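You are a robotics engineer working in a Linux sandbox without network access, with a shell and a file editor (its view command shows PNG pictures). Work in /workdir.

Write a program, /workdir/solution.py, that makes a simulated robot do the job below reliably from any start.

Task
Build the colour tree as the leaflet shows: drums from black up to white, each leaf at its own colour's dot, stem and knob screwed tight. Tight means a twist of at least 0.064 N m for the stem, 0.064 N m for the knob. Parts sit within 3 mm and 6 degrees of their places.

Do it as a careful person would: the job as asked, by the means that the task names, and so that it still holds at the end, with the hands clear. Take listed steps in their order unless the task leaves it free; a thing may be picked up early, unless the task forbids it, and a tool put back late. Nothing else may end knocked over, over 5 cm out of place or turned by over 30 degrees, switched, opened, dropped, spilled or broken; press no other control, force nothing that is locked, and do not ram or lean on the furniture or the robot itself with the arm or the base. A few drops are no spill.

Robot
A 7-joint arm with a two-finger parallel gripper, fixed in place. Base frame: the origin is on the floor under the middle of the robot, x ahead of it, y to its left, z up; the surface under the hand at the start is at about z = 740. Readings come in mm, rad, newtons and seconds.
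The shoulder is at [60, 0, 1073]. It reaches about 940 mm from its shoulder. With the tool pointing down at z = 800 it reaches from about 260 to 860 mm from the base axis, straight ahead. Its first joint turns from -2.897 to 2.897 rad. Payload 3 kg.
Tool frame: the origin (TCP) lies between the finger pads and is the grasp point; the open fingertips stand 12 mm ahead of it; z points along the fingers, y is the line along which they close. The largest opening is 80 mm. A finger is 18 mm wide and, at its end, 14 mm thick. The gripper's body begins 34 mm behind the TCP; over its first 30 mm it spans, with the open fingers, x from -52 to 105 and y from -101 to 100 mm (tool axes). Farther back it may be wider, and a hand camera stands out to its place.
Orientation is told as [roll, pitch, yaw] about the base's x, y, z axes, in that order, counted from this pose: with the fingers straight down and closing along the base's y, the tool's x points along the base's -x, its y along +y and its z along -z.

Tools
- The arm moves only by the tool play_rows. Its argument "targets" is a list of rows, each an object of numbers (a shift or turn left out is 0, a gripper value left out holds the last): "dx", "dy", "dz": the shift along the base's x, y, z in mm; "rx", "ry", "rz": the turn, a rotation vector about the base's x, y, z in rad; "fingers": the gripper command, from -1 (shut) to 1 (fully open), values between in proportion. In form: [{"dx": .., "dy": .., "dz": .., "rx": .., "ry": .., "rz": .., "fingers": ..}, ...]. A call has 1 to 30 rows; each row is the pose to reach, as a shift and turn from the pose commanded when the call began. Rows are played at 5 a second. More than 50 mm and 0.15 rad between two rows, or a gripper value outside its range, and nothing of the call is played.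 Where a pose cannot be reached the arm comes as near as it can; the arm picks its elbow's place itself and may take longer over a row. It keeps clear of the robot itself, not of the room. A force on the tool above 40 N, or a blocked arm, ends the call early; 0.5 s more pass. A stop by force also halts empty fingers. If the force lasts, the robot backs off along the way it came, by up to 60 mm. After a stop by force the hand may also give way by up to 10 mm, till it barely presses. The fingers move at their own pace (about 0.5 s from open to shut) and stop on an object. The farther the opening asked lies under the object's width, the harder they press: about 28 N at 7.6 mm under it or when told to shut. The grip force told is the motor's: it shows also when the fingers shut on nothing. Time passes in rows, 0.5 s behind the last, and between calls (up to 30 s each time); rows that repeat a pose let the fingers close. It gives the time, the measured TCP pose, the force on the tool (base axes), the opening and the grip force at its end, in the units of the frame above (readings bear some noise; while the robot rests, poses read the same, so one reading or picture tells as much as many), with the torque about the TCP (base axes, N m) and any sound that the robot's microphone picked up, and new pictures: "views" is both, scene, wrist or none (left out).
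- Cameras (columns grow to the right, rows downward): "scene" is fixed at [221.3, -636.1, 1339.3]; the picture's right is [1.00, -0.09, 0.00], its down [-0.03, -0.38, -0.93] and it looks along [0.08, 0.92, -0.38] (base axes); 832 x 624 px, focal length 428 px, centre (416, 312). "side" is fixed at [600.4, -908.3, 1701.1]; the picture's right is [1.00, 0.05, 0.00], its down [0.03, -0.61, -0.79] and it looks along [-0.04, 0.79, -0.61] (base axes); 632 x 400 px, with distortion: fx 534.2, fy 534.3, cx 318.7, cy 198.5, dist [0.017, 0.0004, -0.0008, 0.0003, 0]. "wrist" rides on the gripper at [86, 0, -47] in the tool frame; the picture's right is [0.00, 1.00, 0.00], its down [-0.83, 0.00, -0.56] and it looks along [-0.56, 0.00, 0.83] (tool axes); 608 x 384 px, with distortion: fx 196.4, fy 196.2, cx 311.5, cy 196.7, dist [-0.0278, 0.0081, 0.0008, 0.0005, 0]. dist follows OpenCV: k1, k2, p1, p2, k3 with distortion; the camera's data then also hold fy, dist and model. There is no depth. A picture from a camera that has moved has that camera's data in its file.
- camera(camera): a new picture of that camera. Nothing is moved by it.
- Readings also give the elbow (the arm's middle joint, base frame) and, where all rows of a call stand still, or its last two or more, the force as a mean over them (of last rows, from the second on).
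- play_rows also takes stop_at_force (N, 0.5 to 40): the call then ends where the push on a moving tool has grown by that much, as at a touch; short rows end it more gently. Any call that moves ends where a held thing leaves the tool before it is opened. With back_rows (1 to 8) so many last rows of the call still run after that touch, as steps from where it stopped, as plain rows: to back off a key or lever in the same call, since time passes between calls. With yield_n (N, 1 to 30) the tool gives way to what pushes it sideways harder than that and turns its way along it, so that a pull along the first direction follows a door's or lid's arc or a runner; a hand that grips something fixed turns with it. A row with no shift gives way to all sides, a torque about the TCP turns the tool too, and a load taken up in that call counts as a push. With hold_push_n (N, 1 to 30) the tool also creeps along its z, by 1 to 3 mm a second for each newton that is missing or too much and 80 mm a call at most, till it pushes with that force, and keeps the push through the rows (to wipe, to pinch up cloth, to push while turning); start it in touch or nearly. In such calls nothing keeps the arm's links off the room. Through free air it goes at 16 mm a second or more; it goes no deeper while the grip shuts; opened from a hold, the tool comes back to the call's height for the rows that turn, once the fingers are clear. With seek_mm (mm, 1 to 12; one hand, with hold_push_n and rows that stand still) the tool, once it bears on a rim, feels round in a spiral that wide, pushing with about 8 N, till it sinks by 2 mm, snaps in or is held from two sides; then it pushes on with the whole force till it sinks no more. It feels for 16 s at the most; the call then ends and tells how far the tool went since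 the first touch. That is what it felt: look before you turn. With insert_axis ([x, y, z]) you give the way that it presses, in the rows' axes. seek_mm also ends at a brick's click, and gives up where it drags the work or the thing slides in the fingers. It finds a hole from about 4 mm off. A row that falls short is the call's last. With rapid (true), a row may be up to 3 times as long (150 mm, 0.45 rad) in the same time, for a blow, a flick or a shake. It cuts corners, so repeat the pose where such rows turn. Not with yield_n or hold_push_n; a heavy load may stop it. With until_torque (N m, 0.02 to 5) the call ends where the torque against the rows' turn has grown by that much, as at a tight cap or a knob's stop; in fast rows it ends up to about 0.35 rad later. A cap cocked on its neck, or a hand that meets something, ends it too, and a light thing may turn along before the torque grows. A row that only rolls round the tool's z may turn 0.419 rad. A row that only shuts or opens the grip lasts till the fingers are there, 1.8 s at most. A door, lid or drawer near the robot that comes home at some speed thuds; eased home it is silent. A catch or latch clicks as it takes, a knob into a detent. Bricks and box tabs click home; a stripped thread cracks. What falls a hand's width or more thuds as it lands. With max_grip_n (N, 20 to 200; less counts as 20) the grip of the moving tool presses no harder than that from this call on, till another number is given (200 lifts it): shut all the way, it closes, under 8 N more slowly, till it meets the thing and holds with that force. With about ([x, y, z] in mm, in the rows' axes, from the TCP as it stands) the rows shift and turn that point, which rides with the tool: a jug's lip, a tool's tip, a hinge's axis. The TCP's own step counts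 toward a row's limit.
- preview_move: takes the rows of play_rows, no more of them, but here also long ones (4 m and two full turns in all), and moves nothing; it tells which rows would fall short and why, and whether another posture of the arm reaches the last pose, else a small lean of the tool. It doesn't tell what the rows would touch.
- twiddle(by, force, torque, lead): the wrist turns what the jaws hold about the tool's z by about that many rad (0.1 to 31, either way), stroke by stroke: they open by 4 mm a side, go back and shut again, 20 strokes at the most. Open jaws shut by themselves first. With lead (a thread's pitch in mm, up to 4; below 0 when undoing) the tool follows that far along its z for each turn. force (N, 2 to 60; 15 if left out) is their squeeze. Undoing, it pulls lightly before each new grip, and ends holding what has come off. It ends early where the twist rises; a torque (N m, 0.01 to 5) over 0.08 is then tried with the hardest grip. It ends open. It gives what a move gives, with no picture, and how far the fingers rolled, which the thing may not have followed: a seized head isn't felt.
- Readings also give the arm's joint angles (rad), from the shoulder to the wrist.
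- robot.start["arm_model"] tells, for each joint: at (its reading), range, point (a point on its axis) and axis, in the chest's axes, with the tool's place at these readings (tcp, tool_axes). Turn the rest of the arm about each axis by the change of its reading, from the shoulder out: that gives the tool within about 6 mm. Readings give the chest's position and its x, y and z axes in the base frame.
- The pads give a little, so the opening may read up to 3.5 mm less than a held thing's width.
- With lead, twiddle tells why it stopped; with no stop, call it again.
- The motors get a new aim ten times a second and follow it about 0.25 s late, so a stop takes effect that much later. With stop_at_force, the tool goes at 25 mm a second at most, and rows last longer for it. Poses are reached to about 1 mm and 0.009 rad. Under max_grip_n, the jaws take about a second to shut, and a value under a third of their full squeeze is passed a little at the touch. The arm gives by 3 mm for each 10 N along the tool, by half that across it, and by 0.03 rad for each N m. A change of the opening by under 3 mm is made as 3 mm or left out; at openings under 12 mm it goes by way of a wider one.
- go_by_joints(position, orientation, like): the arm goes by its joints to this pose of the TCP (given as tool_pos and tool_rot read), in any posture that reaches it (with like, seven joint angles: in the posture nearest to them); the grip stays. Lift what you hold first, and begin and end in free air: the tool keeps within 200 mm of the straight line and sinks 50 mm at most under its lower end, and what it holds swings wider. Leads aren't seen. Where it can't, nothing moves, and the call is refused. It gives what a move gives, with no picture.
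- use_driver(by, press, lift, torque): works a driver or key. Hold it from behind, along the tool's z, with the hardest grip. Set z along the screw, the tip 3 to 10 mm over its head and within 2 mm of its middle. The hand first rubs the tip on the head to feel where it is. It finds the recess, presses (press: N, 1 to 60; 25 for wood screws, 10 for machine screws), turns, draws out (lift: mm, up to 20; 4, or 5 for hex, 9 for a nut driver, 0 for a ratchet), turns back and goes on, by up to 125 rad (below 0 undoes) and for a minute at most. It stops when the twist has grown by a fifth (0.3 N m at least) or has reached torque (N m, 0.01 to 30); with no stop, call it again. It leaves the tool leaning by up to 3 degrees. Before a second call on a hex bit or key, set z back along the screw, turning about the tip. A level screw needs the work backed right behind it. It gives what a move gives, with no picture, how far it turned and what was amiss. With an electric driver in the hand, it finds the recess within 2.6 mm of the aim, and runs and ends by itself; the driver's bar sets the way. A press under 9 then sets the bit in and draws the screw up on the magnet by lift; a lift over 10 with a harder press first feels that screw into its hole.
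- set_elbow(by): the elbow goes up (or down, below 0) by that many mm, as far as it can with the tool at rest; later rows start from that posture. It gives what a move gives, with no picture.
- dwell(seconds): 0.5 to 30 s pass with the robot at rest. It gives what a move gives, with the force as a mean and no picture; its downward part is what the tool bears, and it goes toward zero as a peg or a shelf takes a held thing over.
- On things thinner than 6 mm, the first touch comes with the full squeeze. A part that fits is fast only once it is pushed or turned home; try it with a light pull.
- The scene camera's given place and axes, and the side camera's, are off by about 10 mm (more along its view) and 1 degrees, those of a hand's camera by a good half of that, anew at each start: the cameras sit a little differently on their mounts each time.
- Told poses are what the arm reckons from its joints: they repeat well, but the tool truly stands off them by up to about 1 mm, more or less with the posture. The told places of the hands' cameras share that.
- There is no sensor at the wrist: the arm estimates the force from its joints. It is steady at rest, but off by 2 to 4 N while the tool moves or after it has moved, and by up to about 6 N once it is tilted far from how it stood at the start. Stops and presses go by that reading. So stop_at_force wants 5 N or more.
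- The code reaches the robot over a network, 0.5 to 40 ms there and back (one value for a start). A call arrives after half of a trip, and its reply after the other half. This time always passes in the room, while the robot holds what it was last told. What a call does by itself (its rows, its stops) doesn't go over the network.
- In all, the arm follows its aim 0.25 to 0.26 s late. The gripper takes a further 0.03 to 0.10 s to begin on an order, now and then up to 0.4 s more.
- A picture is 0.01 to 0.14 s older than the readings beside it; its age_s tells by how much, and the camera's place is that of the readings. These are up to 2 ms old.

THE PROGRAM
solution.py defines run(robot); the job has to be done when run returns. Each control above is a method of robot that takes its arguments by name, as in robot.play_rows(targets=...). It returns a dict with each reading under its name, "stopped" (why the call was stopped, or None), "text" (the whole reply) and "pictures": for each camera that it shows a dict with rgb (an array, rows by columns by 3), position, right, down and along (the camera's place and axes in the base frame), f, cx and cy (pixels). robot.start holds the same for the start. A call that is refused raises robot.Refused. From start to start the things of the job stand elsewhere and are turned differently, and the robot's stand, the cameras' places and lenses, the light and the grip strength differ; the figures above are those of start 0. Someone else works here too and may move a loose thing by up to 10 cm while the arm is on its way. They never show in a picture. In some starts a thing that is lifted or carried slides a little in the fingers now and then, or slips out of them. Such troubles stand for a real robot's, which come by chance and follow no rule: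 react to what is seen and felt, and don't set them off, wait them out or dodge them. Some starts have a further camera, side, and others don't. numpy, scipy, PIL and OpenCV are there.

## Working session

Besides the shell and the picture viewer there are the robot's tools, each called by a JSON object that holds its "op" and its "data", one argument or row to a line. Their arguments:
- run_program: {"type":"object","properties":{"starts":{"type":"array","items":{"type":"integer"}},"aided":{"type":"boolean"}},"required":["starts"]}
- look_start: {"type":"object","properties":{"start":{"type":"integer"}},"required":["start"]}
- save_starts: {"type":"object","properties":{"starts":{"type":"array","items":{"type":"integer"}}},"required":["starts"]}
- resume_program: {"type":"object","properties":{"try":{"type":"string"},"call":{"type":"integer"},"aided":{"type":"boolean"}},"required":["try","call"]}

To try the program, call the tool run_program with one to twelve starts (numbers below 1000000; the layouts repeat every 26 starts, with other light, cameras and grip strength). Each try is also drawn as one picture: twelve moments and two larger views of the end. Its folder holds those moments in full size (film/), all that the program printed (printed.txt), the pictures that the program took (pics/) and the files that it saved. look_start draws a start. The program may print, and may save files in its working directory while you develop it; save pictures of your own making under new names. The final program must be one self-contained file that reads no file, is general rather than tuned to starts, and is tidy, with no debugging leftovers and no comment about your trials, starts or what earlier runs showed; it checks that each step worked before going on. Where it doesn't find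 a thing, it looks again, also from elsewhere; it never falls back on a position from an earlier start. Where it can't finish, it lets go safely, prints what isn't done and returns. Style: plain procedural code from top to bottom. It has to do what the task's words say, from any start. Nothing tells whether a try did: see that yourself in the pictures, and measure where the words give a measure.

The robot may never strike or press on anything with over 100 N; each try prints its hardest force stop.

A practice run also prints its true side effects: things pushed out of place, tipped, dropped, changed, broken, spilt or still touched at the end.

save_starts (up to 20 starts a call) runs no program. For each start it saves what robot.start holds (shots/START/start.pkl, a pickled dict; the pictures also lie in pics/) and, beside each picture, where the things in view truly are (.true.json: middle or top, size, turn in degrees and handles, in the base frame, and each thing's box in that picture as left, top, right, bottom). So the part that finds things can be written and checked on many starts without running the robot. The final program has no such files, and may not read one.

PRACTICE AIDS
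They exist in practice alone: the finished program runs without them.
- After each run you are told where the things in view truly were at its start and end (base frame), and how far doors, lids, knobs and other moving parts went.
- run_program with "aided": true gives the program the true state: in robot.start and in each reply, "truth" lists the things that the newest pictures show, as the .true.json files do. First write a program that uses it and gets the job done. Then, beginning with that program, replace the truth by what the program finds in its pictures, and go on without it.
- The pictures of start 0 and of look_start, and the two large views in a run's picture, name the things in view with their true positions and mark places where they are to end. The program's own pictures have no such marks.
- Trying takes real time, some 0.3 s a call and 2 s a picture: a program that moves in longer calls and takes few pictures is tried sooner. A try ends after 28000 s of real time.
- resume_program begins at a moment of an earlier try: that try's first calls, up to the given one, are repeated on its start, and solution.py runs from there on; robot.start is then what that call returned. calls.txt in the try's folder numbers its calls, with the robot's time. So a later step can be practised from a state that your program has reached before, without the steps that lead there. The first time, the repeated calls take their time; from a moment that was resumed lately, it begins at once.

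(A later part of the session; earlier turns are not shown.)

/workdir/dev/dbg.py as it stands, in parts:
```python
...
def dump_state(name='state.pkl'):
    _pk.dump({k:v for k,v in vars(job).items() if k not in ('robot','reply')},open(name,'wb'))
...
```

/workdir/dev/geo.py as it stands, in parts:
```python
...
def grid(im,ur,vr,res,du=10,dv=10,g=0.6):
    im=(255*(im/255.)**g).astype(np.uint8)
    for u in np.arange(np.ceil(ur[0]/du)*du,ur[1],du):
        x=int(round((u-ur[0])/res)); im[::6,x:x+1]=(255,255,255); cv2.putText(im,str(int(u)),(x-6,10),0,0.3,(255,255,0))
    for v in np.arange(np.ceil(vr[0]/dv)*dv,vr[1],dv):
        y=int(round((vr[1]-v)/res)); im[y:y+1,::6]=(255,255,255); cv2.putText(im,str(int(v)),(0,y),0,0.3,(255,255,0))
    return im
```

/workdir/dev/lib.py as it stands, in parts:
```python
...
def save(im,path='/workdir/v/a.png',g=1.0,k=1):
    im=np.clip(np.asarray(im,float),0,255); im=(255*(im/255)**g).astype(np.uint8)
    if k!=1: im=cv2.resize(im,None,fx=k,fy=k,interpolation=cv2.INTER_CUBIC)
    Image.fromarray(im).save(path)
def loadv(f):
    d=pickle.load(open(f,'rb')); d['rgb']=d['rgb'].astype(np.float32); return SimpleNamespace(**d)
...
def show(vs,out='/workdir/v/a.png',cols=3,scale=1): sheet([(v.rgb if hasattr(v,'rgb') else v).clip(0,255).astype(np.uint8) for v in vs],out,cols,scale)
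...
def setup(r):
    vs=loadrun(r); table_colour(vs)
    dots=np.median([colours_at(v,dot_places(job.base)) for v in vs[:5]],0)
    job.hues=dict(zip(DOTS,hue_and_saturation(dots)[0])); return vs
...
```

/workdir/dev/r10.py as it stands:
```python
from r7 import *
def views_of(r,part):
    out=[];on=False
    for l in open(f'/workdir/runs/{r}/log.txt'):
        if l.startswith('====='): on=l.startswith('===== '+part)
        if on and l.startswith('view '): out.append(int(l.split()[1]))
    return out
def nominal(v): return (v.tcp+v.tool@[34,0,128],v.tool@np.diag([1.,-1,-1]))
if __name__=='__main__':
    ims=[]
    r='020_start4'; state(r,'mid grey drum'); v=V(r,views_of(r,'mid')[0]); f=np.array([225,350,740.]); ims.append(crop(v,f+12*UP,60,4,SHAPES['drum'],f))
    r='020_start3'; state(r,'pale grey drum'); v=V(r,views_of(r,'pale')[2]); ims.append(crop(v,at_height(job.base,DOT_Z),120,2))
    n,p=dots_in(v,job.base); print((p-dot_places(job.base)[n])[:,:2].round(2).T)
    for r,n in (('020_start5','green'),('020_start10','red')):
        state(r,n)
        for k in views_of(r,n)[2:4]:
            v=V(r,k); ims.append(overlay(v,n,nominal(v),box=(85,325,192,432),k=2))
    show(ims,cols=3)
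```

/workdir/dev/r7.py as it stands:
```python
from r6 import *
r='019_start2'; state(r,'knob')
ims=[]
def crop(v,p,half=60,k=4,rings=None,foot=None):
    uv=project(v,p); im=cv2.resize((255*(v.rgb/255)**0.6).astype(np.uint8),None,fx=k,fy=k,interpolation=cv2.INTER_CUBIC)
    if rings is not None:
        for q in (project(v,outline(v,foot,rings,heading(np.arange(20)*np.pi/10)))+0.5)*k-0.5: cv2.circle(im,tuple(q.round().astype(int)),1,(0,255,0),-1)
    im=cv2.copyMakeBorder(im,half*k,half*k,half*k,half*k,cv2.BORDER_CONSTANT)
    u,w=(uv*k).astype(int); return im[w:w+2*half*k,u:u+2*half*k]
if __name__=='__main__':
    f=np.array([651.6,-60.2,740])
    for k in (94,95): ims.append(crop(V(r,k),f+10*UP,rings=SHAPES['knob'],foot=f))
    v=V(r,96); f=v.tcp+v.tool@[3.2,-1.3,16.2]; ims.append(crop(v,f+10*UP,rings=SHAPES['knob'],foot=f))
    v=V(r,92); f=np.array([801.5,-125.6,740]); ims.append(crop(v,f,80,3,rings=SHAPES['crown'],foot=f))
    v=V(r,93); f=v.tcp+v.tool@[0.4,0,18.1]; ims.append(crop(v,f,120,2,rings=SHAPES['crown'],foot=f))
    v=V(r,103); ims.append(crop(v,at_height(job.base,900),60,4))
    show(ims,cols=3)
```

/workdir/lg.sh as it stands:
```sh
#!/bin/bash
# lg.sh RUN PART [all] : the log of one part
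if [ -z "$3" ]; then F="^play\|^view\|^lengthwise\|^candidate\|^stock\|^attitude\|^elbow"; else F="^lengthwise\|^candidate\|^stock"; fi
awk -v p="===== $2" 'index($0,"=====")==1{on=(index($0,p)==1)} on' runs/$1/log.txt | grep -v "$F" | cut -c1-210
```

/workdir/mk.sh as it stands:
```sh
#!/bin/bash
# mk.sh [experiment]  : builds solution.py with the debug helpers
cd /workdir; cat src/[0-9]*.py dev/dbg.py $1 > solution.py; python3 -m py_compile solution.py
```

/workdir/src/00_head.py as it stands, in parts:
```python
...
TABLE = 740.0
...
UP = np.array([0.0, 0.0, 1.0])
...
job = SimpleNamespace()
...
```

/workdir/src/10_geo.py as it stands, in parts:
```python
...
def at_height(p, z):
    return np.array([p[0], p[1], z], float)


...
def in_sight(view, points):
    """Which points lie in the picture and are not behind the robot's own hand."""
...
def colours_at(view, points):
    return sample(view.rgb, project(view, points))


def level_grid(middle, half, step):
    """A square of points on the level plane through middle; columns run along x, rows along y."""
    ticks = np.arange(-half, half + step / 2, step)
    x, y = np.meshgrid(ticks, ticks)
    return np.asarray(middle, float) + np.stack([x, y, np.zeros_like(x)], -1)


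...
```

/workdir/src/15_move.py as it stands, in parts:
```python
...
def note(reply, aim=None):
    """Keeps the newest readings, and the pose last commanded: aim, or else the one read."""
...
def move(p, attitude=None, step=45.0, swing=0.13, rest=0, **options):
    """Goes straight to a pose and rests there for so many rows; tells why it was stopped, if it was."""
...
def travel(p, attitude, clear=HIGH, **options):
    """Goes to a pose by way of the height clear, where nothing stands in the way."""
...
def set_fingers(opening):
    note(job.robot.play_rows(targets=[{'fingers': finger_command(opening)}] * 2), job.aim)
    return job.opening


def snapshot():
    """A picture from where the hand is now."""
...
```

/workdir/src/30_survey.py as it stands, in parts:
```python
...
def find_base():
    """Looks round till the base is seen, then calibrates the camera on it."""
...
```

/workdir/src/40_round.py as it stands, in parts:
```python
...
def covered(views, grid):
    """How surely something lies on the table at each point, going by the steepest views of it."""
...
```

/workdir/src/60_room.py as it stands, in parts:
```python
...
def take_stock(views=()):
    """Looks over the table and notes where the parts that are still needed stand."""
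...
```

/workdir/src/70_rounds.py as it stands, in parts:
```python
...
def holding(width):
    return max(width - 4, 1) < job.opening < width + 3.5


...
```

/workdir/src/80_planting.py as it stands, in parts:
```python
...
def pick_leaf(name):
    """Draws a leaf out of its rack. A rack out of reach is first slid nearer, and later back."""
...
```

```bash
cd /workdir && ./lg.sh 025_start60 black all | grep -v "^view\|^play.*107[45]\." | cut -c1-150 | head -70; cd dev; cat > t2.py <<'E'
from lib import *
r,n=sys.argv[1:3]; last=None
for f in sorted(glob.glob(f'/workdir/runs/{r}/view*.pkl')):
    v=loadv(f)
    for t in v.truth or []:
        if t['name'].startswith(n):
            s=(t['centre'],t['tilt'],t['yaw'])
            if last is None or np.abs(np.r_[s[0],s[1]]-np.r_[last[0],last[1]]).max()>2: print(f[-11:],s)
            last=s
E
python3 t2.py 025_start60 purple
```

```text
===== black drum 228.8
attitude [0.626 0.    0.   ] 43.905 119.874
play [730.8  69.1 955.5] [0.62  0.002 0.007] err [-0.378  0.075  0.5  ] F [-0.1, 0.0, 0.3] 29.6  t 231.5 q3 0.11
play [731.3  68.7 955.1] [0.625 0.    0.002] err [ 0.122 -0.325  0.1  ] F [0.1, -0.7, 0.0] 79.8  t 232.6 q3 0.11
true black drum [731.0, 68.0, 752.0] [  0.7  -0.8 203.1] tilt 0 yaw 55.0 [740.0, 764.0]
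sight black drum [730.678  68.325 740.   ] [-0.5 -0.7  0. ] 0.486
play [731.2  68.8 791. ] [0.625 0.    0.002] err [0.522 0.475 0.   ] F [-0.1, -1.6, -2.0] 59.8  t 234.7 q3 0.087
true black drum [731.0, 68.0, 752.0] [ 0.6 -0.6 39. ] tilt 0 yaw 55.0 [740.0, 764.0]
sight black drum [730.578  68.325 740.   ] [-0.1  0.   0. ] 0.482
play [730.9  67.9 781.3] [0.625 0.    0.002] err [ 0.322 -0.425  0.3  ] F [-0.1, -0.3, -0.9] 48.8  t 236.0 q3 0.086
play [730.3  68.4 754.8] [0.625 0.    0.002] err [-0.278  0.075 -0.2  ] F [0.3, -0.3, 0.9] 48.8  t 238.1 q3 0.08
held black drum [ 0.106  0.    15.   ] 39.6
play [730.6  68.2 779.8] [ 0.625 -0.003 -0.005] err [ 0.  -0.2 -0.2] F [0.6, -1.4, 0.1] 39.6  t 240.5 q3 0.082
play [730.6  68.  925.5] [ 0.625  0.002 -0.005] err [  0.   -0.2 -29.5] F [1.1, -1.2, 0.6] 0.0 stopped in row 4: the held thing left the tool; the com
true black drum [783.0, -12.0, 754.0] [-234.5 -342.3  294.2] tilt 174 yaw 12.0 [740.0, 769.0]
elbow [ 0.44  -0.288  0.499  2.309  0.136  1.215 -0.115] [ 0.939 -0.253  0.033  2.313  0.005  1.206 -0.003] [ 308.   363.8 1075.8] [ 0.97   0.124 -0.0
true black drum [783.0, -12.0, 754.0] [   7.6 -604.6  324.9] tilt 174 yaw 12.0 [740.0, 769.0]
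true black drum [783.0, -12.0, 754.0] [ 388.5 -715.4  370.1] tilt 174 yaw 12.0 [740.0, 769.0]
true black drum [783.0, -12.0, 754.0] [ 325.5 -649.2  363.6] tilt 174 yaw 12.0 [740.0, 769.0]
true black drum [783.0, -12.0, 754.0] [ 140.9 -515.5  340. ] tilt 174 yaw 12.0 [740.0, 769.0]
true black drum [783.0, -12.0, 754.0] [ -58.5 -136.4  316.9] tilt 174 yaw 12.0 [740.0, 769.0]
play [ 742.9  -99.2 1084.6] [-0.143  0.119 -0.003] err [ 0.     0.3   -0.564] F [2.1, -1.4, -1.6] 80.0  t 267.9 q3 -0.356
elbow [ 0.106  0.571 -0.356  1.257  0.18   1.466 -0.096] [-0.143  0.546  0.     1.236 -0.007  1.478  0.   ] [ 743.   -99.7 1084.4] [-0.143  0.119 -0.0
true black drum [783.0, -12.0, 754.0] [-65.2  91.3 316.1] tilt 174 yaw 12.0 [740.0, 769.0]
true black drum [783.0, -12.0, 754.0] [-142.5  285.6  306.5] tilt 174 yaw 12.0 [740.0, 769.0]
true black drum [783.0, -12.0, 754.0] [-318.9    5.7  285.4] tilt 174 yaw 12.0 [740.0, 769.0]
attitude [1.557 0.    0.   ] 17.673 71.224
play [784.6 -10.4 954.8] [1.557 0.003 0.001] err [ 0.508 -0.129 -0.2  ] F [0.0, -0.6, -0.1] 80.0  t 302.9 q3 0.159
play [784.6 -10.3 955.3] [ 1.557  0.005 -0.002] err [ 0.508 -0.029  0.3  ] F [0.1, -0.3, 0.2] 80.0  t 304.0 q3 0.159
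true black drum [783.0, -12.0, 754.0] [  0.7   2.  201.3] tilt 174 yaw 12.0 [740.0, 769.0]
sight black drum [783.192 -10.571 740.   ] [-0.9 -0.3  0. ] 0.364
play [783.4 -10.5 791.2] [ 1.557 -0.003 -0.002] err [0.208 0.071 0.2  ] F [0.8, -1.7, 0.0] 60.0  t 306.2 q3 0.14
true black drum [783.0, -12.0, 754.0] [ 1.6  0.5 37.2] tilt 174 yaw 12.0 [740.0, 769.0]
sight black drum [784.092  -9.771 740.   ] [0.9 0.8 0. ] 0.248
play [783.8  -9.5 781.4] [ 1.557 -0.003 -0.002] err [-0.292  0.271  0.4  ] F [2.6, -2.2, 0.4] 49.0  t 307.4 q3 0.14
play [784.2  -9.6 754.8] [1.557 0.005 0.001] err [ 0.108  0.171 -0.2  ] F [2.3, -1.7, -0.1] 49.0  t 309.6 q3 0.129
held black drum [ 0.1    0.    14.601] 38.0
play [783.4  -9.8 779.6] [1.557 0.005 0.001] err [-0.8 -0.2  0. ] F [1.6, -2.4, -1.4] 38.0  t 312.0 q3 0.136
play [783.2  -9.8 955. ] [1.557 0.002 0.004] err [-0.2  0.   0. ] F [1.2, -0.2, -1.3] 37.8  t 313.3 q3 0.175
attitude [0.999 0.    0.   ] 87.759 124.577
play [783.6  -9.7 965.1] [1.557 0.002 0.002] err [0.4 0.1 0.1] F [0.9, 0.7, -1.9] 37.8  t 314.1 q3 0.176
play [723.  154.6 964.5] [1.27 0.   0.  ] err [  58.154 -156.813   -0.5  ] F [0.8, -0.3, -0.6] 0.0 stopped in row 5: the held thing left the tool; the
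true black drum [778.0, 143.0, 752.0] [-299.5 -202.2  289.8] tilt 0 yaw -128.0 [740.0, 764.0]
elbow [ 0.435 -0.291  0.504  2.314  0.14   1.211 -0.115] [ 0.942 -0.255  0.031  2.316  0.005  1.201  0.   ] [ 307.2  364.2 1075.6] [ 0.969  0.121 -0.0
true black drum [778.0, 143.0, 752.0] [-117.4 -513.6  311.5] tilt 0 yaw -128.0 [740.0, 764.0]
true black drum [778.0, 143.0, 752.0] [ 230.8 -691.   352.5] tilt 0 yaw -128.0 [740.0, 764.0]
true black drum [778.0, 143.0, 752.0] [ 195.6 -574.   346.9] tilt 0 yaw -128.0 [740.0, 764.0]
true black drum [778.0, 143.0, 752.0] [  37.7 -399.7  331.3] tilt 0 yaw -128.0 [740.0, 764.0]
true black drum [778.0, 143.0, 752.0] [-80.8  15.1 315.4] tilt 0 yaw -128.0 [740.0, 764.0]
play [ 742.9  -98.3 1084.9] [-0.143  0.117 -0.   ] err [ 0.     0.4   -0.321] F [1.7, -0.4, 0.4] 80.0  t 342.4 q3 -0.365
elbow [ 0.113  0.571 -0.365  1.26   0.187  1.463 -0.098] [-0.141  0.543  0.002  1.239 -0.003  1.477  0.003] [ 743.   -97.3 1085.3] [-0.143  0.117 -0.0
true black drum [778.0, 143.0, 752.0] [-38.9 246.1 320. ] tilt 0 yaw -128.0 [740.0, 764.0]
true black drum [778.0, 143.0, 752.0] [-73.4 424.3 318.6] tilt 0 yaw -128.0 [740.0, 764.0]
true black drum [778.0, 143.0, 752.0] [-309.6  162.5  288.5] tilt 0 yaw -128.0 [740.0, 764.0]
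attitude [3.339 0.36  0.   ] -4.494 119.572
play [778.  142.9 955.1] [3.339 0.36  0.002] err [ 0.108 -1.029  0.1  ] F [-0.1, -1.4, -1.6] 80.0  t 382.9 q3 0.44
play [777.7 142.9 968.1] [3.339 0.358 0.002] err [-0.3    0.     0.218] F [-0.7, -0.4, -2.2] 80.0  t 383.8 q3 0.454
elbow [-0.199  0.581  0.44   1.73  -0.422  0.55  -2.878] [ 0.161  0.511  0.04   1.74  -0.035  0.531 -3.124] [777.8 142.9 968.2] [3.342 0.359 0.002] 38
play [778.2 143.7 954.9] [3.342 0.359 0.004] err [ 0.308 -0.229 -0.1  ] F [-0.4, -0.6, -0.9] 80.0  t 386.3 q3 0.04
true black drum [778.0, 143.0, 752.0] [-71.6  -0.1 189.8] tilt 0 yaw -128.0 [740.0, 764.0]
sight black drum [778.192 142.929 740.   ] [ 0.3 -1.   0. ] 0.349
play [778.6 142.2 791. ] [3.333 0.36  0.003] err [ 0.408 -0.729  0.   ] F [-0.7, 1.0, -1.6] 60.0  t 388.5 q3 0.023
true black drum [778.0, 143.0, 752.0] [-14.1  -1.   36.3] tilt 0 yaw -128.0 [740.0, 764.0]
sight black drum [778.092 142.529 740.   ] [-0.1 -0.4  0. ] 0.24
play [777.7 143.3 782.2] [ 3.34   0.363 -0.005] err [-0.392  0.771 -0.24 ] F [0.1, -1.5, -0.3] 49.0  t 390.5 q3 0.037
play [777.8 142.9 756. ] [3.343 0.358 0.003] err [-0.292  0.371 -0.44 ] F [0.6, -2.0, -1.3] 49.0  t 392.6 q3 0.028
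held black drum [-5.403  0.    14.957] 38.5
play [777.8 143.  780.9] [3.342 0.358 0.003] err [0.  0.1 0. ] F [0.6, -1.1, -2.1] 38.5  t 395.0 q3 0.035
play [776.6 143.  954.5] [3.342 0.356 0.004] err [-1.2  0.  -0.5] F [1.3, 0.1, -1.1] 38.5  t 396.4 q3 0.054
attitude [0.999 0.36  0.   ] 92.238 55.918
view001.pkl ([811.0, 203.0, 813.0], 0, -150.0)
view042.pkl ([813.0, 203.0, 815.0], 35, -151.0)
view043.pkl ([738.0, 162.0, 778.0], 110, 30.0)
```

```bash
cd /workdir && ./lg.sh 025_start62 "light blue" all | cut -c1-150 | sed -n 6,24p; ./lg.sh 025_start17 "green" all | cut -c1-150 | grep -A9 "902\.\|89[12]\." | head -14; for r in runs/025_*; do echo "$(basename $r): $(awk '/^slid/{printf "%s %.1f, ",substr($2,1,3),$NF}' $r/log.txt)"; done | cut -c1-250; grep -c . runs/025_start62/calls.txt; ls runs/025_start62 | grep -v "pkl"
```

```text
leaf light blue [403.206 489.827  -2.598] [ 1.512 -0.549 -6.298] 0.575 light blue
play [371.3 470.5 896.1] [ 0.539  0.005 -0.002] err [-0.232 -0.202  0.1  ] F [0.4, 1.1, -0.1] 17.2  t 393.6 q3 0.11
play [371.6 470.7 864.5] [ 0.539  0.005 -0.002] err [ 0.068 -0.002  0.5  ] F [0.3, -0.3, 1.4] 17.2  t 395.9 q3 0.106
play [371.3 470.3 892.1] [ 0.541  0.005 -0.002] err [-0.232 -0.402  0.1  ] F [0.0, -0.4, -1.5] 2.8  t 398.4 q3 0.113
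play [ 371.6  470.3 1012.1] [ 0.539  0.005 -0.002] err [0.3 0.  0. ] F [-0.7, -0.3, -1.1] 2.8  t 400.2 q3 0.136
play [ 371.4  470.2 1057.6] [ 0.539  0.005 -0.002] err [-0.2   -0.1   -0.054] F [-0.5, 0.7, -1.2] 2.8  t 401.1 q3 0.141
play [ 485.5  352.1 1057.4] [4.414 0.    0.   ] err [-0.811  0.604 -0.252] F [-0.3, 0.0, 0.5] 2.8  t 409.9 q3 1.716
play [ 490.3  348.  1058.6] [4.55 0.   0.  ] err [0.159 0.461 0.946] F [-0.9, 0.5, 0.0] 2.8  t 410.7 q3 1.724
play [ 490.3  347.9 1057.4] [4.548 0.    0.002] err [ 0.159  0.361 -0.254] F [-0.6, 0.4, 0.4] 2.8  t 411.8 q3 1.723
view 35
true light blue [492.0, 355.0, 980.0] [ 32.8   0.4 143.9] tilt 1 yaw 81.0 [913.0, 1047.0]
base [486.268 275.113   0.15 ] [ 0.071 -0.02   0.001] 10 9 0.212
play [489.8 347.9 952.9] [4.55  0.    0.002] err [-0.329  0.377  0.246] F [0.6, -0.2, 1.4] 2.8  t 413.4 q3 1.536
play [492.1 359.1 911.5] [ 4.548 -0.15   0.002] err [0.165 0.652 1.631] F [0.0, 0.0, 5.1] 2.8  t 414.8 q3 1.398
play [492.4 359.1 911.8] [ 4.548 -0.152  0.   ] err [ 0.465  0.652 33.931] F [0.4, -0.4, 2.9] 2.8 stopped in row 2: the force on the tool changed by a
slid light blue 25.907
play [491.  358.2 915.1] [ 4.548 -0.15   0.   ] err [-0.926 -0.197 -0.675] F [-0.3, 1.1, -1.1] 2.8  t 416.7 q3 1.405
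play [498.6 350.3 914.7] [ 4.548 -0.15   0.   ] err [-0.11  -0.083 -0.075] F [0.1, 0.5, -0.4] 2.8  t 418.0 q3 1.403
play [498.1 350.2 909.7] [ 4.548 -0.15   0.   ] err [-0.61  -0.183  0.425] F [-0.4, 0.4, -0.7] 2.8  t 421.2 q3 1.393
play [389.4 407.4 891.9] [0.722 0.004 0.002] err [ 0.446 -0.475 -0.1  ] F [-1.5, 0.9, -2.0] 3.4  t 500.7 q3 0.136
play [ 389.   407.1 1011.4] [0.722 0.004 0.002] err [-0.4 -0.3 -0.5] F [-0.9, -0.4, -1.3] 3.4  t 502.4 q3 0.157
play [ 389.   407.3 1057.2] [0.722 0.004 0.002] err [0.    0.2   0.174] F [0.9, 0.3, -1.2] 3.3  t 503.3 q3 0.159
play [ 661.9  188.5 1056.9] [ 3.297  0.    -0.001] err [ 0.268 -0.293 -0.126] F [-0.8, 1.5, -1.0] 3.3  t 508.0 q3 -0.033
play [ 661.6  188.6 1057.1] [ 3.306  0.    -0.002] err [-0.032 -0.193  0.074] F [0.1, 1.0, -0.8] 3.3  t 509.1 q3 -0.033
view 40
true green [668.0, 190.0, 988.0] [ 32.   -0.2 135.6] tilt 0 yaw 9.0 [921.0, 1055.0]
base [592.241 169.098   0.161] [-0.158 -0.266 -0.001] 9 7 0.712
play [661.4 189.1 951.8] [ 3.306  0.    -0.002] err [-0.094  0.645 -0.226] F [-2.0, 0.1, -1.6] 3.3  t 510.5 q3 -0.07
play [672.4 190.  910. ] [ 3.307 -0.15  -0.003] err [ 0.062 -0.217  0.661] F [-1.9, 0.0, 0.9] 3.3  t 511.8 q3 -0.052
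play [672.7 189.9 902.7] [ 3.307 -0.15  -0.003] err [ 0.362 -0.317 25.361] F [-1.8, 0.8, 0.2] 3.3 stopped in row 4: the force on the tool changed by a
slid green 17.362
play [671.7 190.8 906.4] [ 3.297 -0.156  0.003] err [-0.63   0.533 -0.3  ] F [-1.9, 1.3, -1.2] 3.3  t 514.1 q3 -0.052
play [666.9 181.1 905.2] [ 3.302 -0.145  0.002] err [-0.001 -0.18  -0.5  ] F [0.1, 1.0, -0.8] 3.3  t 515.4 q3 -0.052
025_start17: ste 0.1, bla 0.4, dar 0.2, mid 0.4, pal 0.3, whi 0.1, lig 0.4, tea -0.1, gre 17.4, dar 0.1, lim 0.0, pur -0.3, yel -0.5, pin 0.2, red 0.2, ora -0.0, cro 0.1, kno 0.5, 
025_start19: ste 0.4, bla 0.4, dar 0.6, mid 0.4, pal 0.3, whi 0.5, lig 0.1, tea -0.1, gre -0.0, dar -0.2, lim 0.0, 
025_start21: ste -0.4, bla 0.1, dar 0.3, mid 0.5, pal 0.1, whi 0.5, lig -0.0, tea 0.2, gre -0.1, dar 0.5, lim 0.1, pur 0.0, yel 0.1, pin 0.0, 
025_start29: ste 0.0, bla 0.3, dar -0.0, mid 0.4, pal 0.1, whi 0.3, lig -0.0, tea 0.1, gre -0.2, dar 0.2, lim -0.1, pur 0.2, yel 0.1, pin -0.1, red 0.2, ora -0.2, cro 0.4, kno 0.5, 
025_start30: ste 0.1, bla 0.3, dar 0.3, mid 0.2, pal 0.2, whi 0.2, lig 0.2, tea 0.2, gre 0.1, dar 15.1, lim -0.1, pur -0.1, yel 0.4, pin 0.1, red -0.1, ora -0.1, cro 0.4, kno 0.5, 
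025_start57: ste 0.1, bla 0.2, dar 0.2, mid 0.4, pal 0.3, whi 0.4, lig 0.1, tea 0.0, gre 0.1, dar 0.0, lim -0.0, pur -0.2, yel 0.2, pin -0.1, red -0.2, ora -0.2, cro 0.3, kno 0.4, 
025_start60: ste -0.5, bla 0.3, dar 0.2, mid 0.2, pal 0.2, whi 0.6, lig 0.0, 
025_start62: ste 0.0, bla 0.5, dar 0.0, mid 0.2, pal 0.1, whi 0.5, lig 25.9, tea 0.4, gre 0.4, dar 0.1, lim -0.0, pur 0.0, yel -0.2, pin -0.1, red -0.2, ora -0.1, cro 0.2, kno -0.0, 
025_start63: ste -0.1, bla 0.3, dar 0.4, mid 0.2, pal -0.2, whi 0.2, lig 0.1, tea 0.2, gre -0.0, dar 0.3, lim 0.4, pur 0.1, yel 0.1, pin -0.3, red -0.1, ora 0.0, cro 0.4, kno 0.2, 
025_start66: ste 0.0, bla 0.1, dar 0.1, mid 0.4, pal 0.1, whi 0.3, lig 0.1, tea -0.1, gre -0.2, dar 0.1, lim 0.1, pur -0.3, yel -0.1, yel 0.0, pin -0.1, red -0.3, ora 0.1, cro 0.2, kno -0.2, 
025_start68: ste 0.3, bla -0.0, dar 0.2, mid 0.4, pal -0.1, whi 0.2, lig 0.1, tea 0.0, gre -0.1, dar -0.0, lim -0.3, pur -0.3, yel 0.1, pin -0.1, red 0.3, ora -0.2, cro 0.2, kno 0.1, 
025_start75: ste 0.1, bla 0.2, dar 0.4, mid 0.3, pal 0.1, whi 0.4, lig -0.1, tea -0.1, gre -0.1, dar -0.2, lim -0.3, pur -0.2, yel -0.1, pin 0.2, red -0.0, ora 0.2, cro 0.2, kno 0.1, 
473
calls.txt
film
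film.png
log.txt
pics
printed.txt
solution.py
```

```bash
cd /workdir && cat > dev/x30.py <<'E'
def tr(name):
    for t in job.reply.get('truth') or []:
        if t['name'].startswith(name): return t
def say(tag,name='light blue'):
    snapshot(); t=tr(name); print(tag, t and (t['centre'],t['tilt'],t['yaw'],t['foot_top_z']), 'open',job.opening,'tcp',job.tcp,'att',job.attitude.round(3))
def run(robot):
    job.robot, job.mount = robot, np.zeros(7)
    job.parts, job.slots, job.home, job.done = {}, {}, {}, []
    note(robot.start)
    take_stock(find_base())
    dump_state('state_a.pkl')
    pick_leaf('light blue')
    P=np.array([470.,-90,TABLE+118]); A=np.array([0.,0,0])
    for roll in (0,0.012,-0.012,0.022,-0.022,0.032,0.05):
        a=A+[0,0,roll]
        travel(P+15*UP,a,1040 if roll==0 else 880)
        move(P-3*UP,a,step=3,stop_at_force=6)
        z=job.tcp[2]; move(job.tcp+1.0*UP,a,rest=1)
        set_fingers(30); note(robot.dwell(seconds=1.5),job.aim)
        say('roll %.3f z %.1f'%(roll,z))
        set_fingers(0)
        if not holding(4): break
        move(job.tcp+12*UP)
    set_fingers(80); move(at_height(job.tcp,960)); say('end')
    note(robot.camera(camera='scene'),job.aim)
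E
./mk.sh dev/x30.py; python3 - <<'E'
from PIL import Image
a=Image.open('/workdir/start0/pics/000_scene.png').convert('RGB'); b=Image.open('/workdir/start0/pics/000_side.png').convert('RGB')
im=Image.new('RGB',(1500,800)); im.paste(a.crop((380,120,760,420)).resize((950,750),Image.LANCZOS),(0,0)); im.paste(b.crop((190,40,330,240)).resize((560,800),Image.LANCZOS),(950,0)); im.save('/workdir/v/a.png')
E
```

```text
(no output)
```

{"op": "run_program", "data": {
  "starts": [57],
  "aided": true
}}

```text
start 57: the program crashed; ended at 138 s after 62 calls; force stops 0; side effects: tree leaf6 on the floor; picture: runs/026_start57/film.png
truly, at the start (base frame, mm): red colour leaf middle [731.0, 231.0, 813.0], turned -162.0 degrees; orange colour leaf middle [407.0, 591.0, 813.0], turned -160.0 degrees; yellow colour leaf middle [754.0, 159.0, 813.0], turned -162.0 degrees; lime colour leaf middle [447.0, 484.0, 813.0], turned -160.0 degrees; green colour leaf middle [394.0, 626.0, 813.0], turned -160.0 degrees; teal colour leaf middle [750.0, 197.0, 813.0], turned -162.0 degrees; light blue colour leaf middle [434.0, 520.0, 813.0], turned -160.0 degrees; dark blue colour leaf middle [765.0, 122.0, 813.0], turned -162.0 degrees; purple colour leaf middle [719.0, 267.0, 813.0], turned -162.0 degrees; pink colour leaf middle [421.0, 555.0, 813.0], turned -160.0 degrees; black drum middle [626.0, 60.0, 752.0], turned 68.0 degrees; dark grey drum middle [394.0, 257.0, 752.0], turned -56.0 degrees; mid grey drum middle [185.0, 457.0, 752.0], turned -148.0 degrees; pale grey drum middle [489.0, 159.0, 752.0], turned -176.0 degrees; white drum middle [316.0, 384.0, 752.0], turned -127.0 degrees; crown disc middle [705.0, -39.0, 747.0], turned 4.0 degrees
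truly, at the end (base frame, mm): red colour leaf middle [731.0, 231.0, 813.0], turned -162.0 degrees; orange colour leaf middle [407.0, 591.0, 813.0], turned -160.0 degrees; yellow colour leaf middle [754.0, 159.0, 813.0], turned -162.0 degrees; lime colour leaf middle [447.0, 484.0, 813.0], turned -160.0 degrees; green colour leaf middle [394.0, 626.0, 813.0], turned -160.0 degrees; teal colour leaf middle [750.0, 197.0, 813.0], turned -162.0 degrees; light blue colour leaf middle [1325.0, -167.0, 2.0], turned 160.0 degrees; dark blue colour leaf middle [765.0, 122.0, 813.0], turned -162.0 degrees; purple colour leaf middle [719.0, 267.0, 813.0], turned -162.0 degrees; pink colour leaf middle [421.0, 555.0, 813.0], turned -160.0 degrees; black drum middle [626.0, 60.0, 752.0], turned 68.0 degrees; dark grey drum middle [394.0, 257.0, 752.0], turned -56.0 degrees; mid grey drum middle [185.0, 457.0, 752.0], turned -148.0 degrees; pale grey drum middle [489.0, 159.0, 752.0], turned -176.0 degrees; white drum middle [316.0, 384.0, 752.0], turned -127.0 degrees; crown disc middle [705.0, -39.0, 747.0], turned 4.0 degrees
roll 0.000 z 854.9 ([1325.0, -167.0, 2.0], 90, 160.0, [0.0, 4.0]) open 30.4 tcp [471.  -90.4 856. ] att [-0.002 -0.007  0.   ]
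end ([1325.0, -167.0, 2.0], 90, 160.0, [0.0, 4.0]) open 80.0 tcp [471.4 -90.7 960. ] att [-0.002 -0.01  -0.   ]
Traceback (most recent call last):
  File "solution.py", line 1423, in run
    note(robot.camera(camera='scene'),job.aim)
    ~~~~^^^^^^^^^^^^^^^^^^^^^^^^^^^^^^^^^^^^^^
  File "solution.py", line 183, in note
    job.reply, job.opening = reply, reply['opening']
                                    ~~~~~^^^^^^^^^^^
KeyError: 'opening'
```

View /workdir/v/a.png

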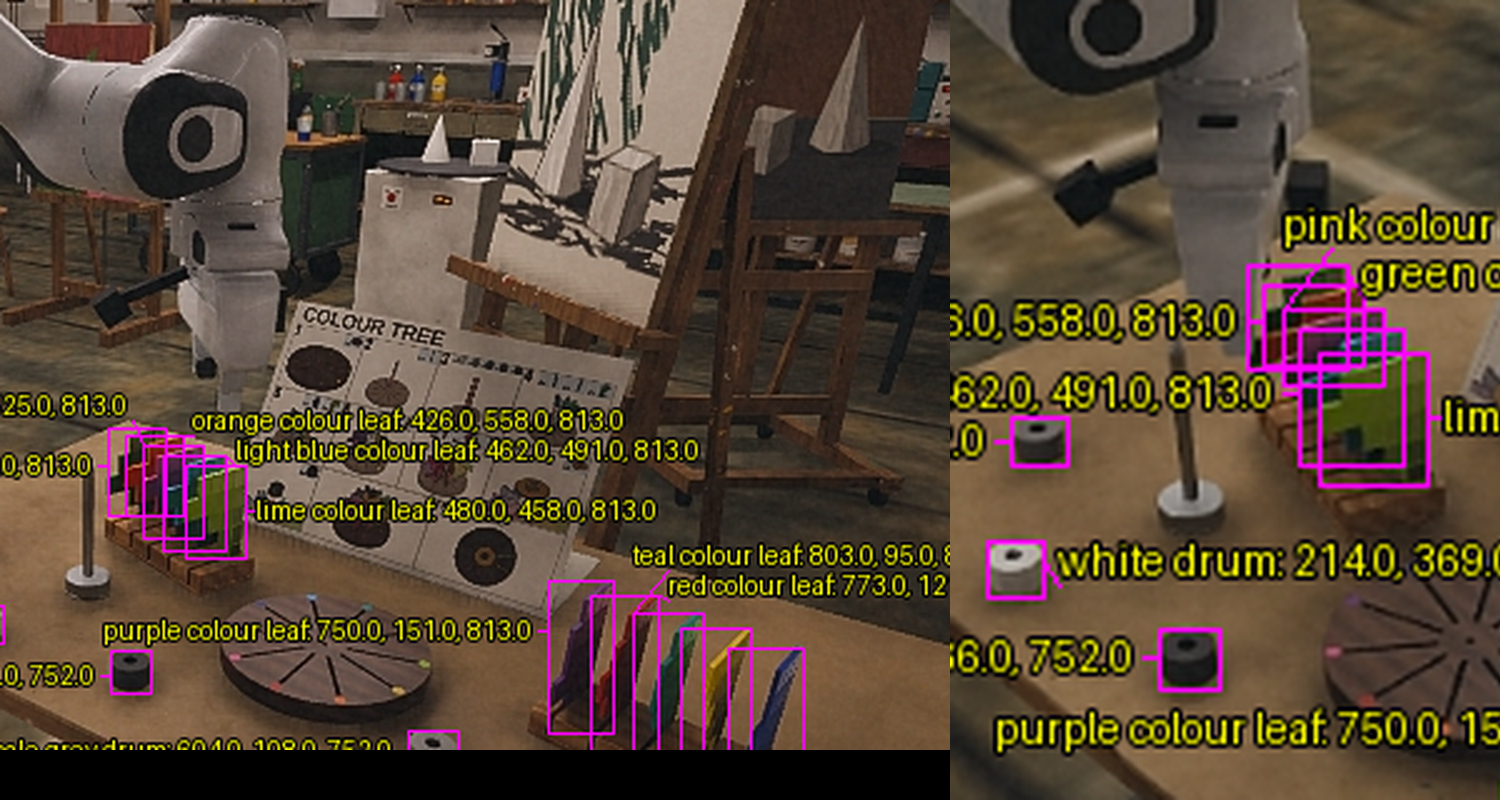

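```bash
cd /workdir/dev && cat > m1.py <<'E'
from r10 import *
import lib
lib.trace=lambda *a:None
def mosaic(vs,grid):
    tot=np.zeros(grid.shape); w=1e-6
    for v in vs:
        ray=v.place-grid; s=(ray[...,2]/np.linalg.norm(ray,axis=-1))**12*in_sight(v,grid)
        tot+=colours_at(v,grid)*s[...,None]; w=w+s
    return tot/w[...,None]
ims=[]
for r,k0 in (('025_start21',52),('025_start19',61),('025_start57',7)):
    vs=setup(r); sv=vs[k0-1:k0+8]
    g=level_grid(np.array([550,250,TABLE]),600,2.)
    im=mosaic(sv,g); c=covered(sv,g)
    for x in range(0,1200,200): im[:,int((x+50)/2)]=255
    for y in range(-200,900,200): im[int((y+350)/2)]=255
    ims+= [im[::-1]]; ims+=[np.repeat(255*c[::-1,:,None],3,2)]
show([ims[i] for i in (0,2,4,1,3,5)],cols=3,scale=0.85)
E
python3 m1.py; cat geo.py | head -30
```

```text
import numpy as np, cv2, json, pickle, glob
from PIL import Image
def load(path):
    path=path.replace('.png','')
    c=json.load(open(path+'.json'))
    for k in ('position','right','down','along','dist'):
        if k in c: c[k]=np.array(c[k],float)
    c['rgb']=np.array(Image.open(path+'.png').convert('RGB'))
    return c
def axes(c): return np.array([c['right'],c['down'],c['along']],float)
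def project(c,P):
    q=(np.asarray(P,float)-c['position'])@axes(c).T
    x=q[...,0]/q[...,2]; y=q[...,1]/q[...,2]
    k1,k2,p1,p2,k3=c.get('dist',np.zeros(5))
    r=x*x+y*y; g=1+r*(k1+r*(k2+r*k3))
    xd=x*g+2*p1*x*y+p2*(r+2*x*x); yd=y*g+p1*(r+2*y*y)+2*p2*x*y
    return np.stack([c['cx']+c['f']*xd,c['cy']+c.get('fy',c['f'])*yd],-1)
def rays(c,uv):
    uv=np.asarray(uv,float)
    xd=(uv[...,0]-c['cx'])/c['f']; yd=(uv[...,1]-c['cy'])/c.get('fy',c['f'])
    k1,k2,p1,p2,k3=c.get('dist',np.zeros(5))
    x,y=xd.copy(),yd.copy()
    for _ in range(12):
        r=x*x+y*y; g=1+r*(k1+r*(k2+r*k3))
        x,y=(xd-2*p1*x*y-p2*(r+2*x*x))/g,(yd-p1*(r+2*y*y)-2*p2*x*y)/g
    return np.stack([x,y,np.ones_like(x)],-1)@axes(c)
def onplane(c,uv,z):
    d=rays(c,uv); t=(z-c['position'][2])/d[...,2]
    return c['position']+d*t[...,None]
def ortho(c,z,x0,x1,y0,y1,res=1.0):
```

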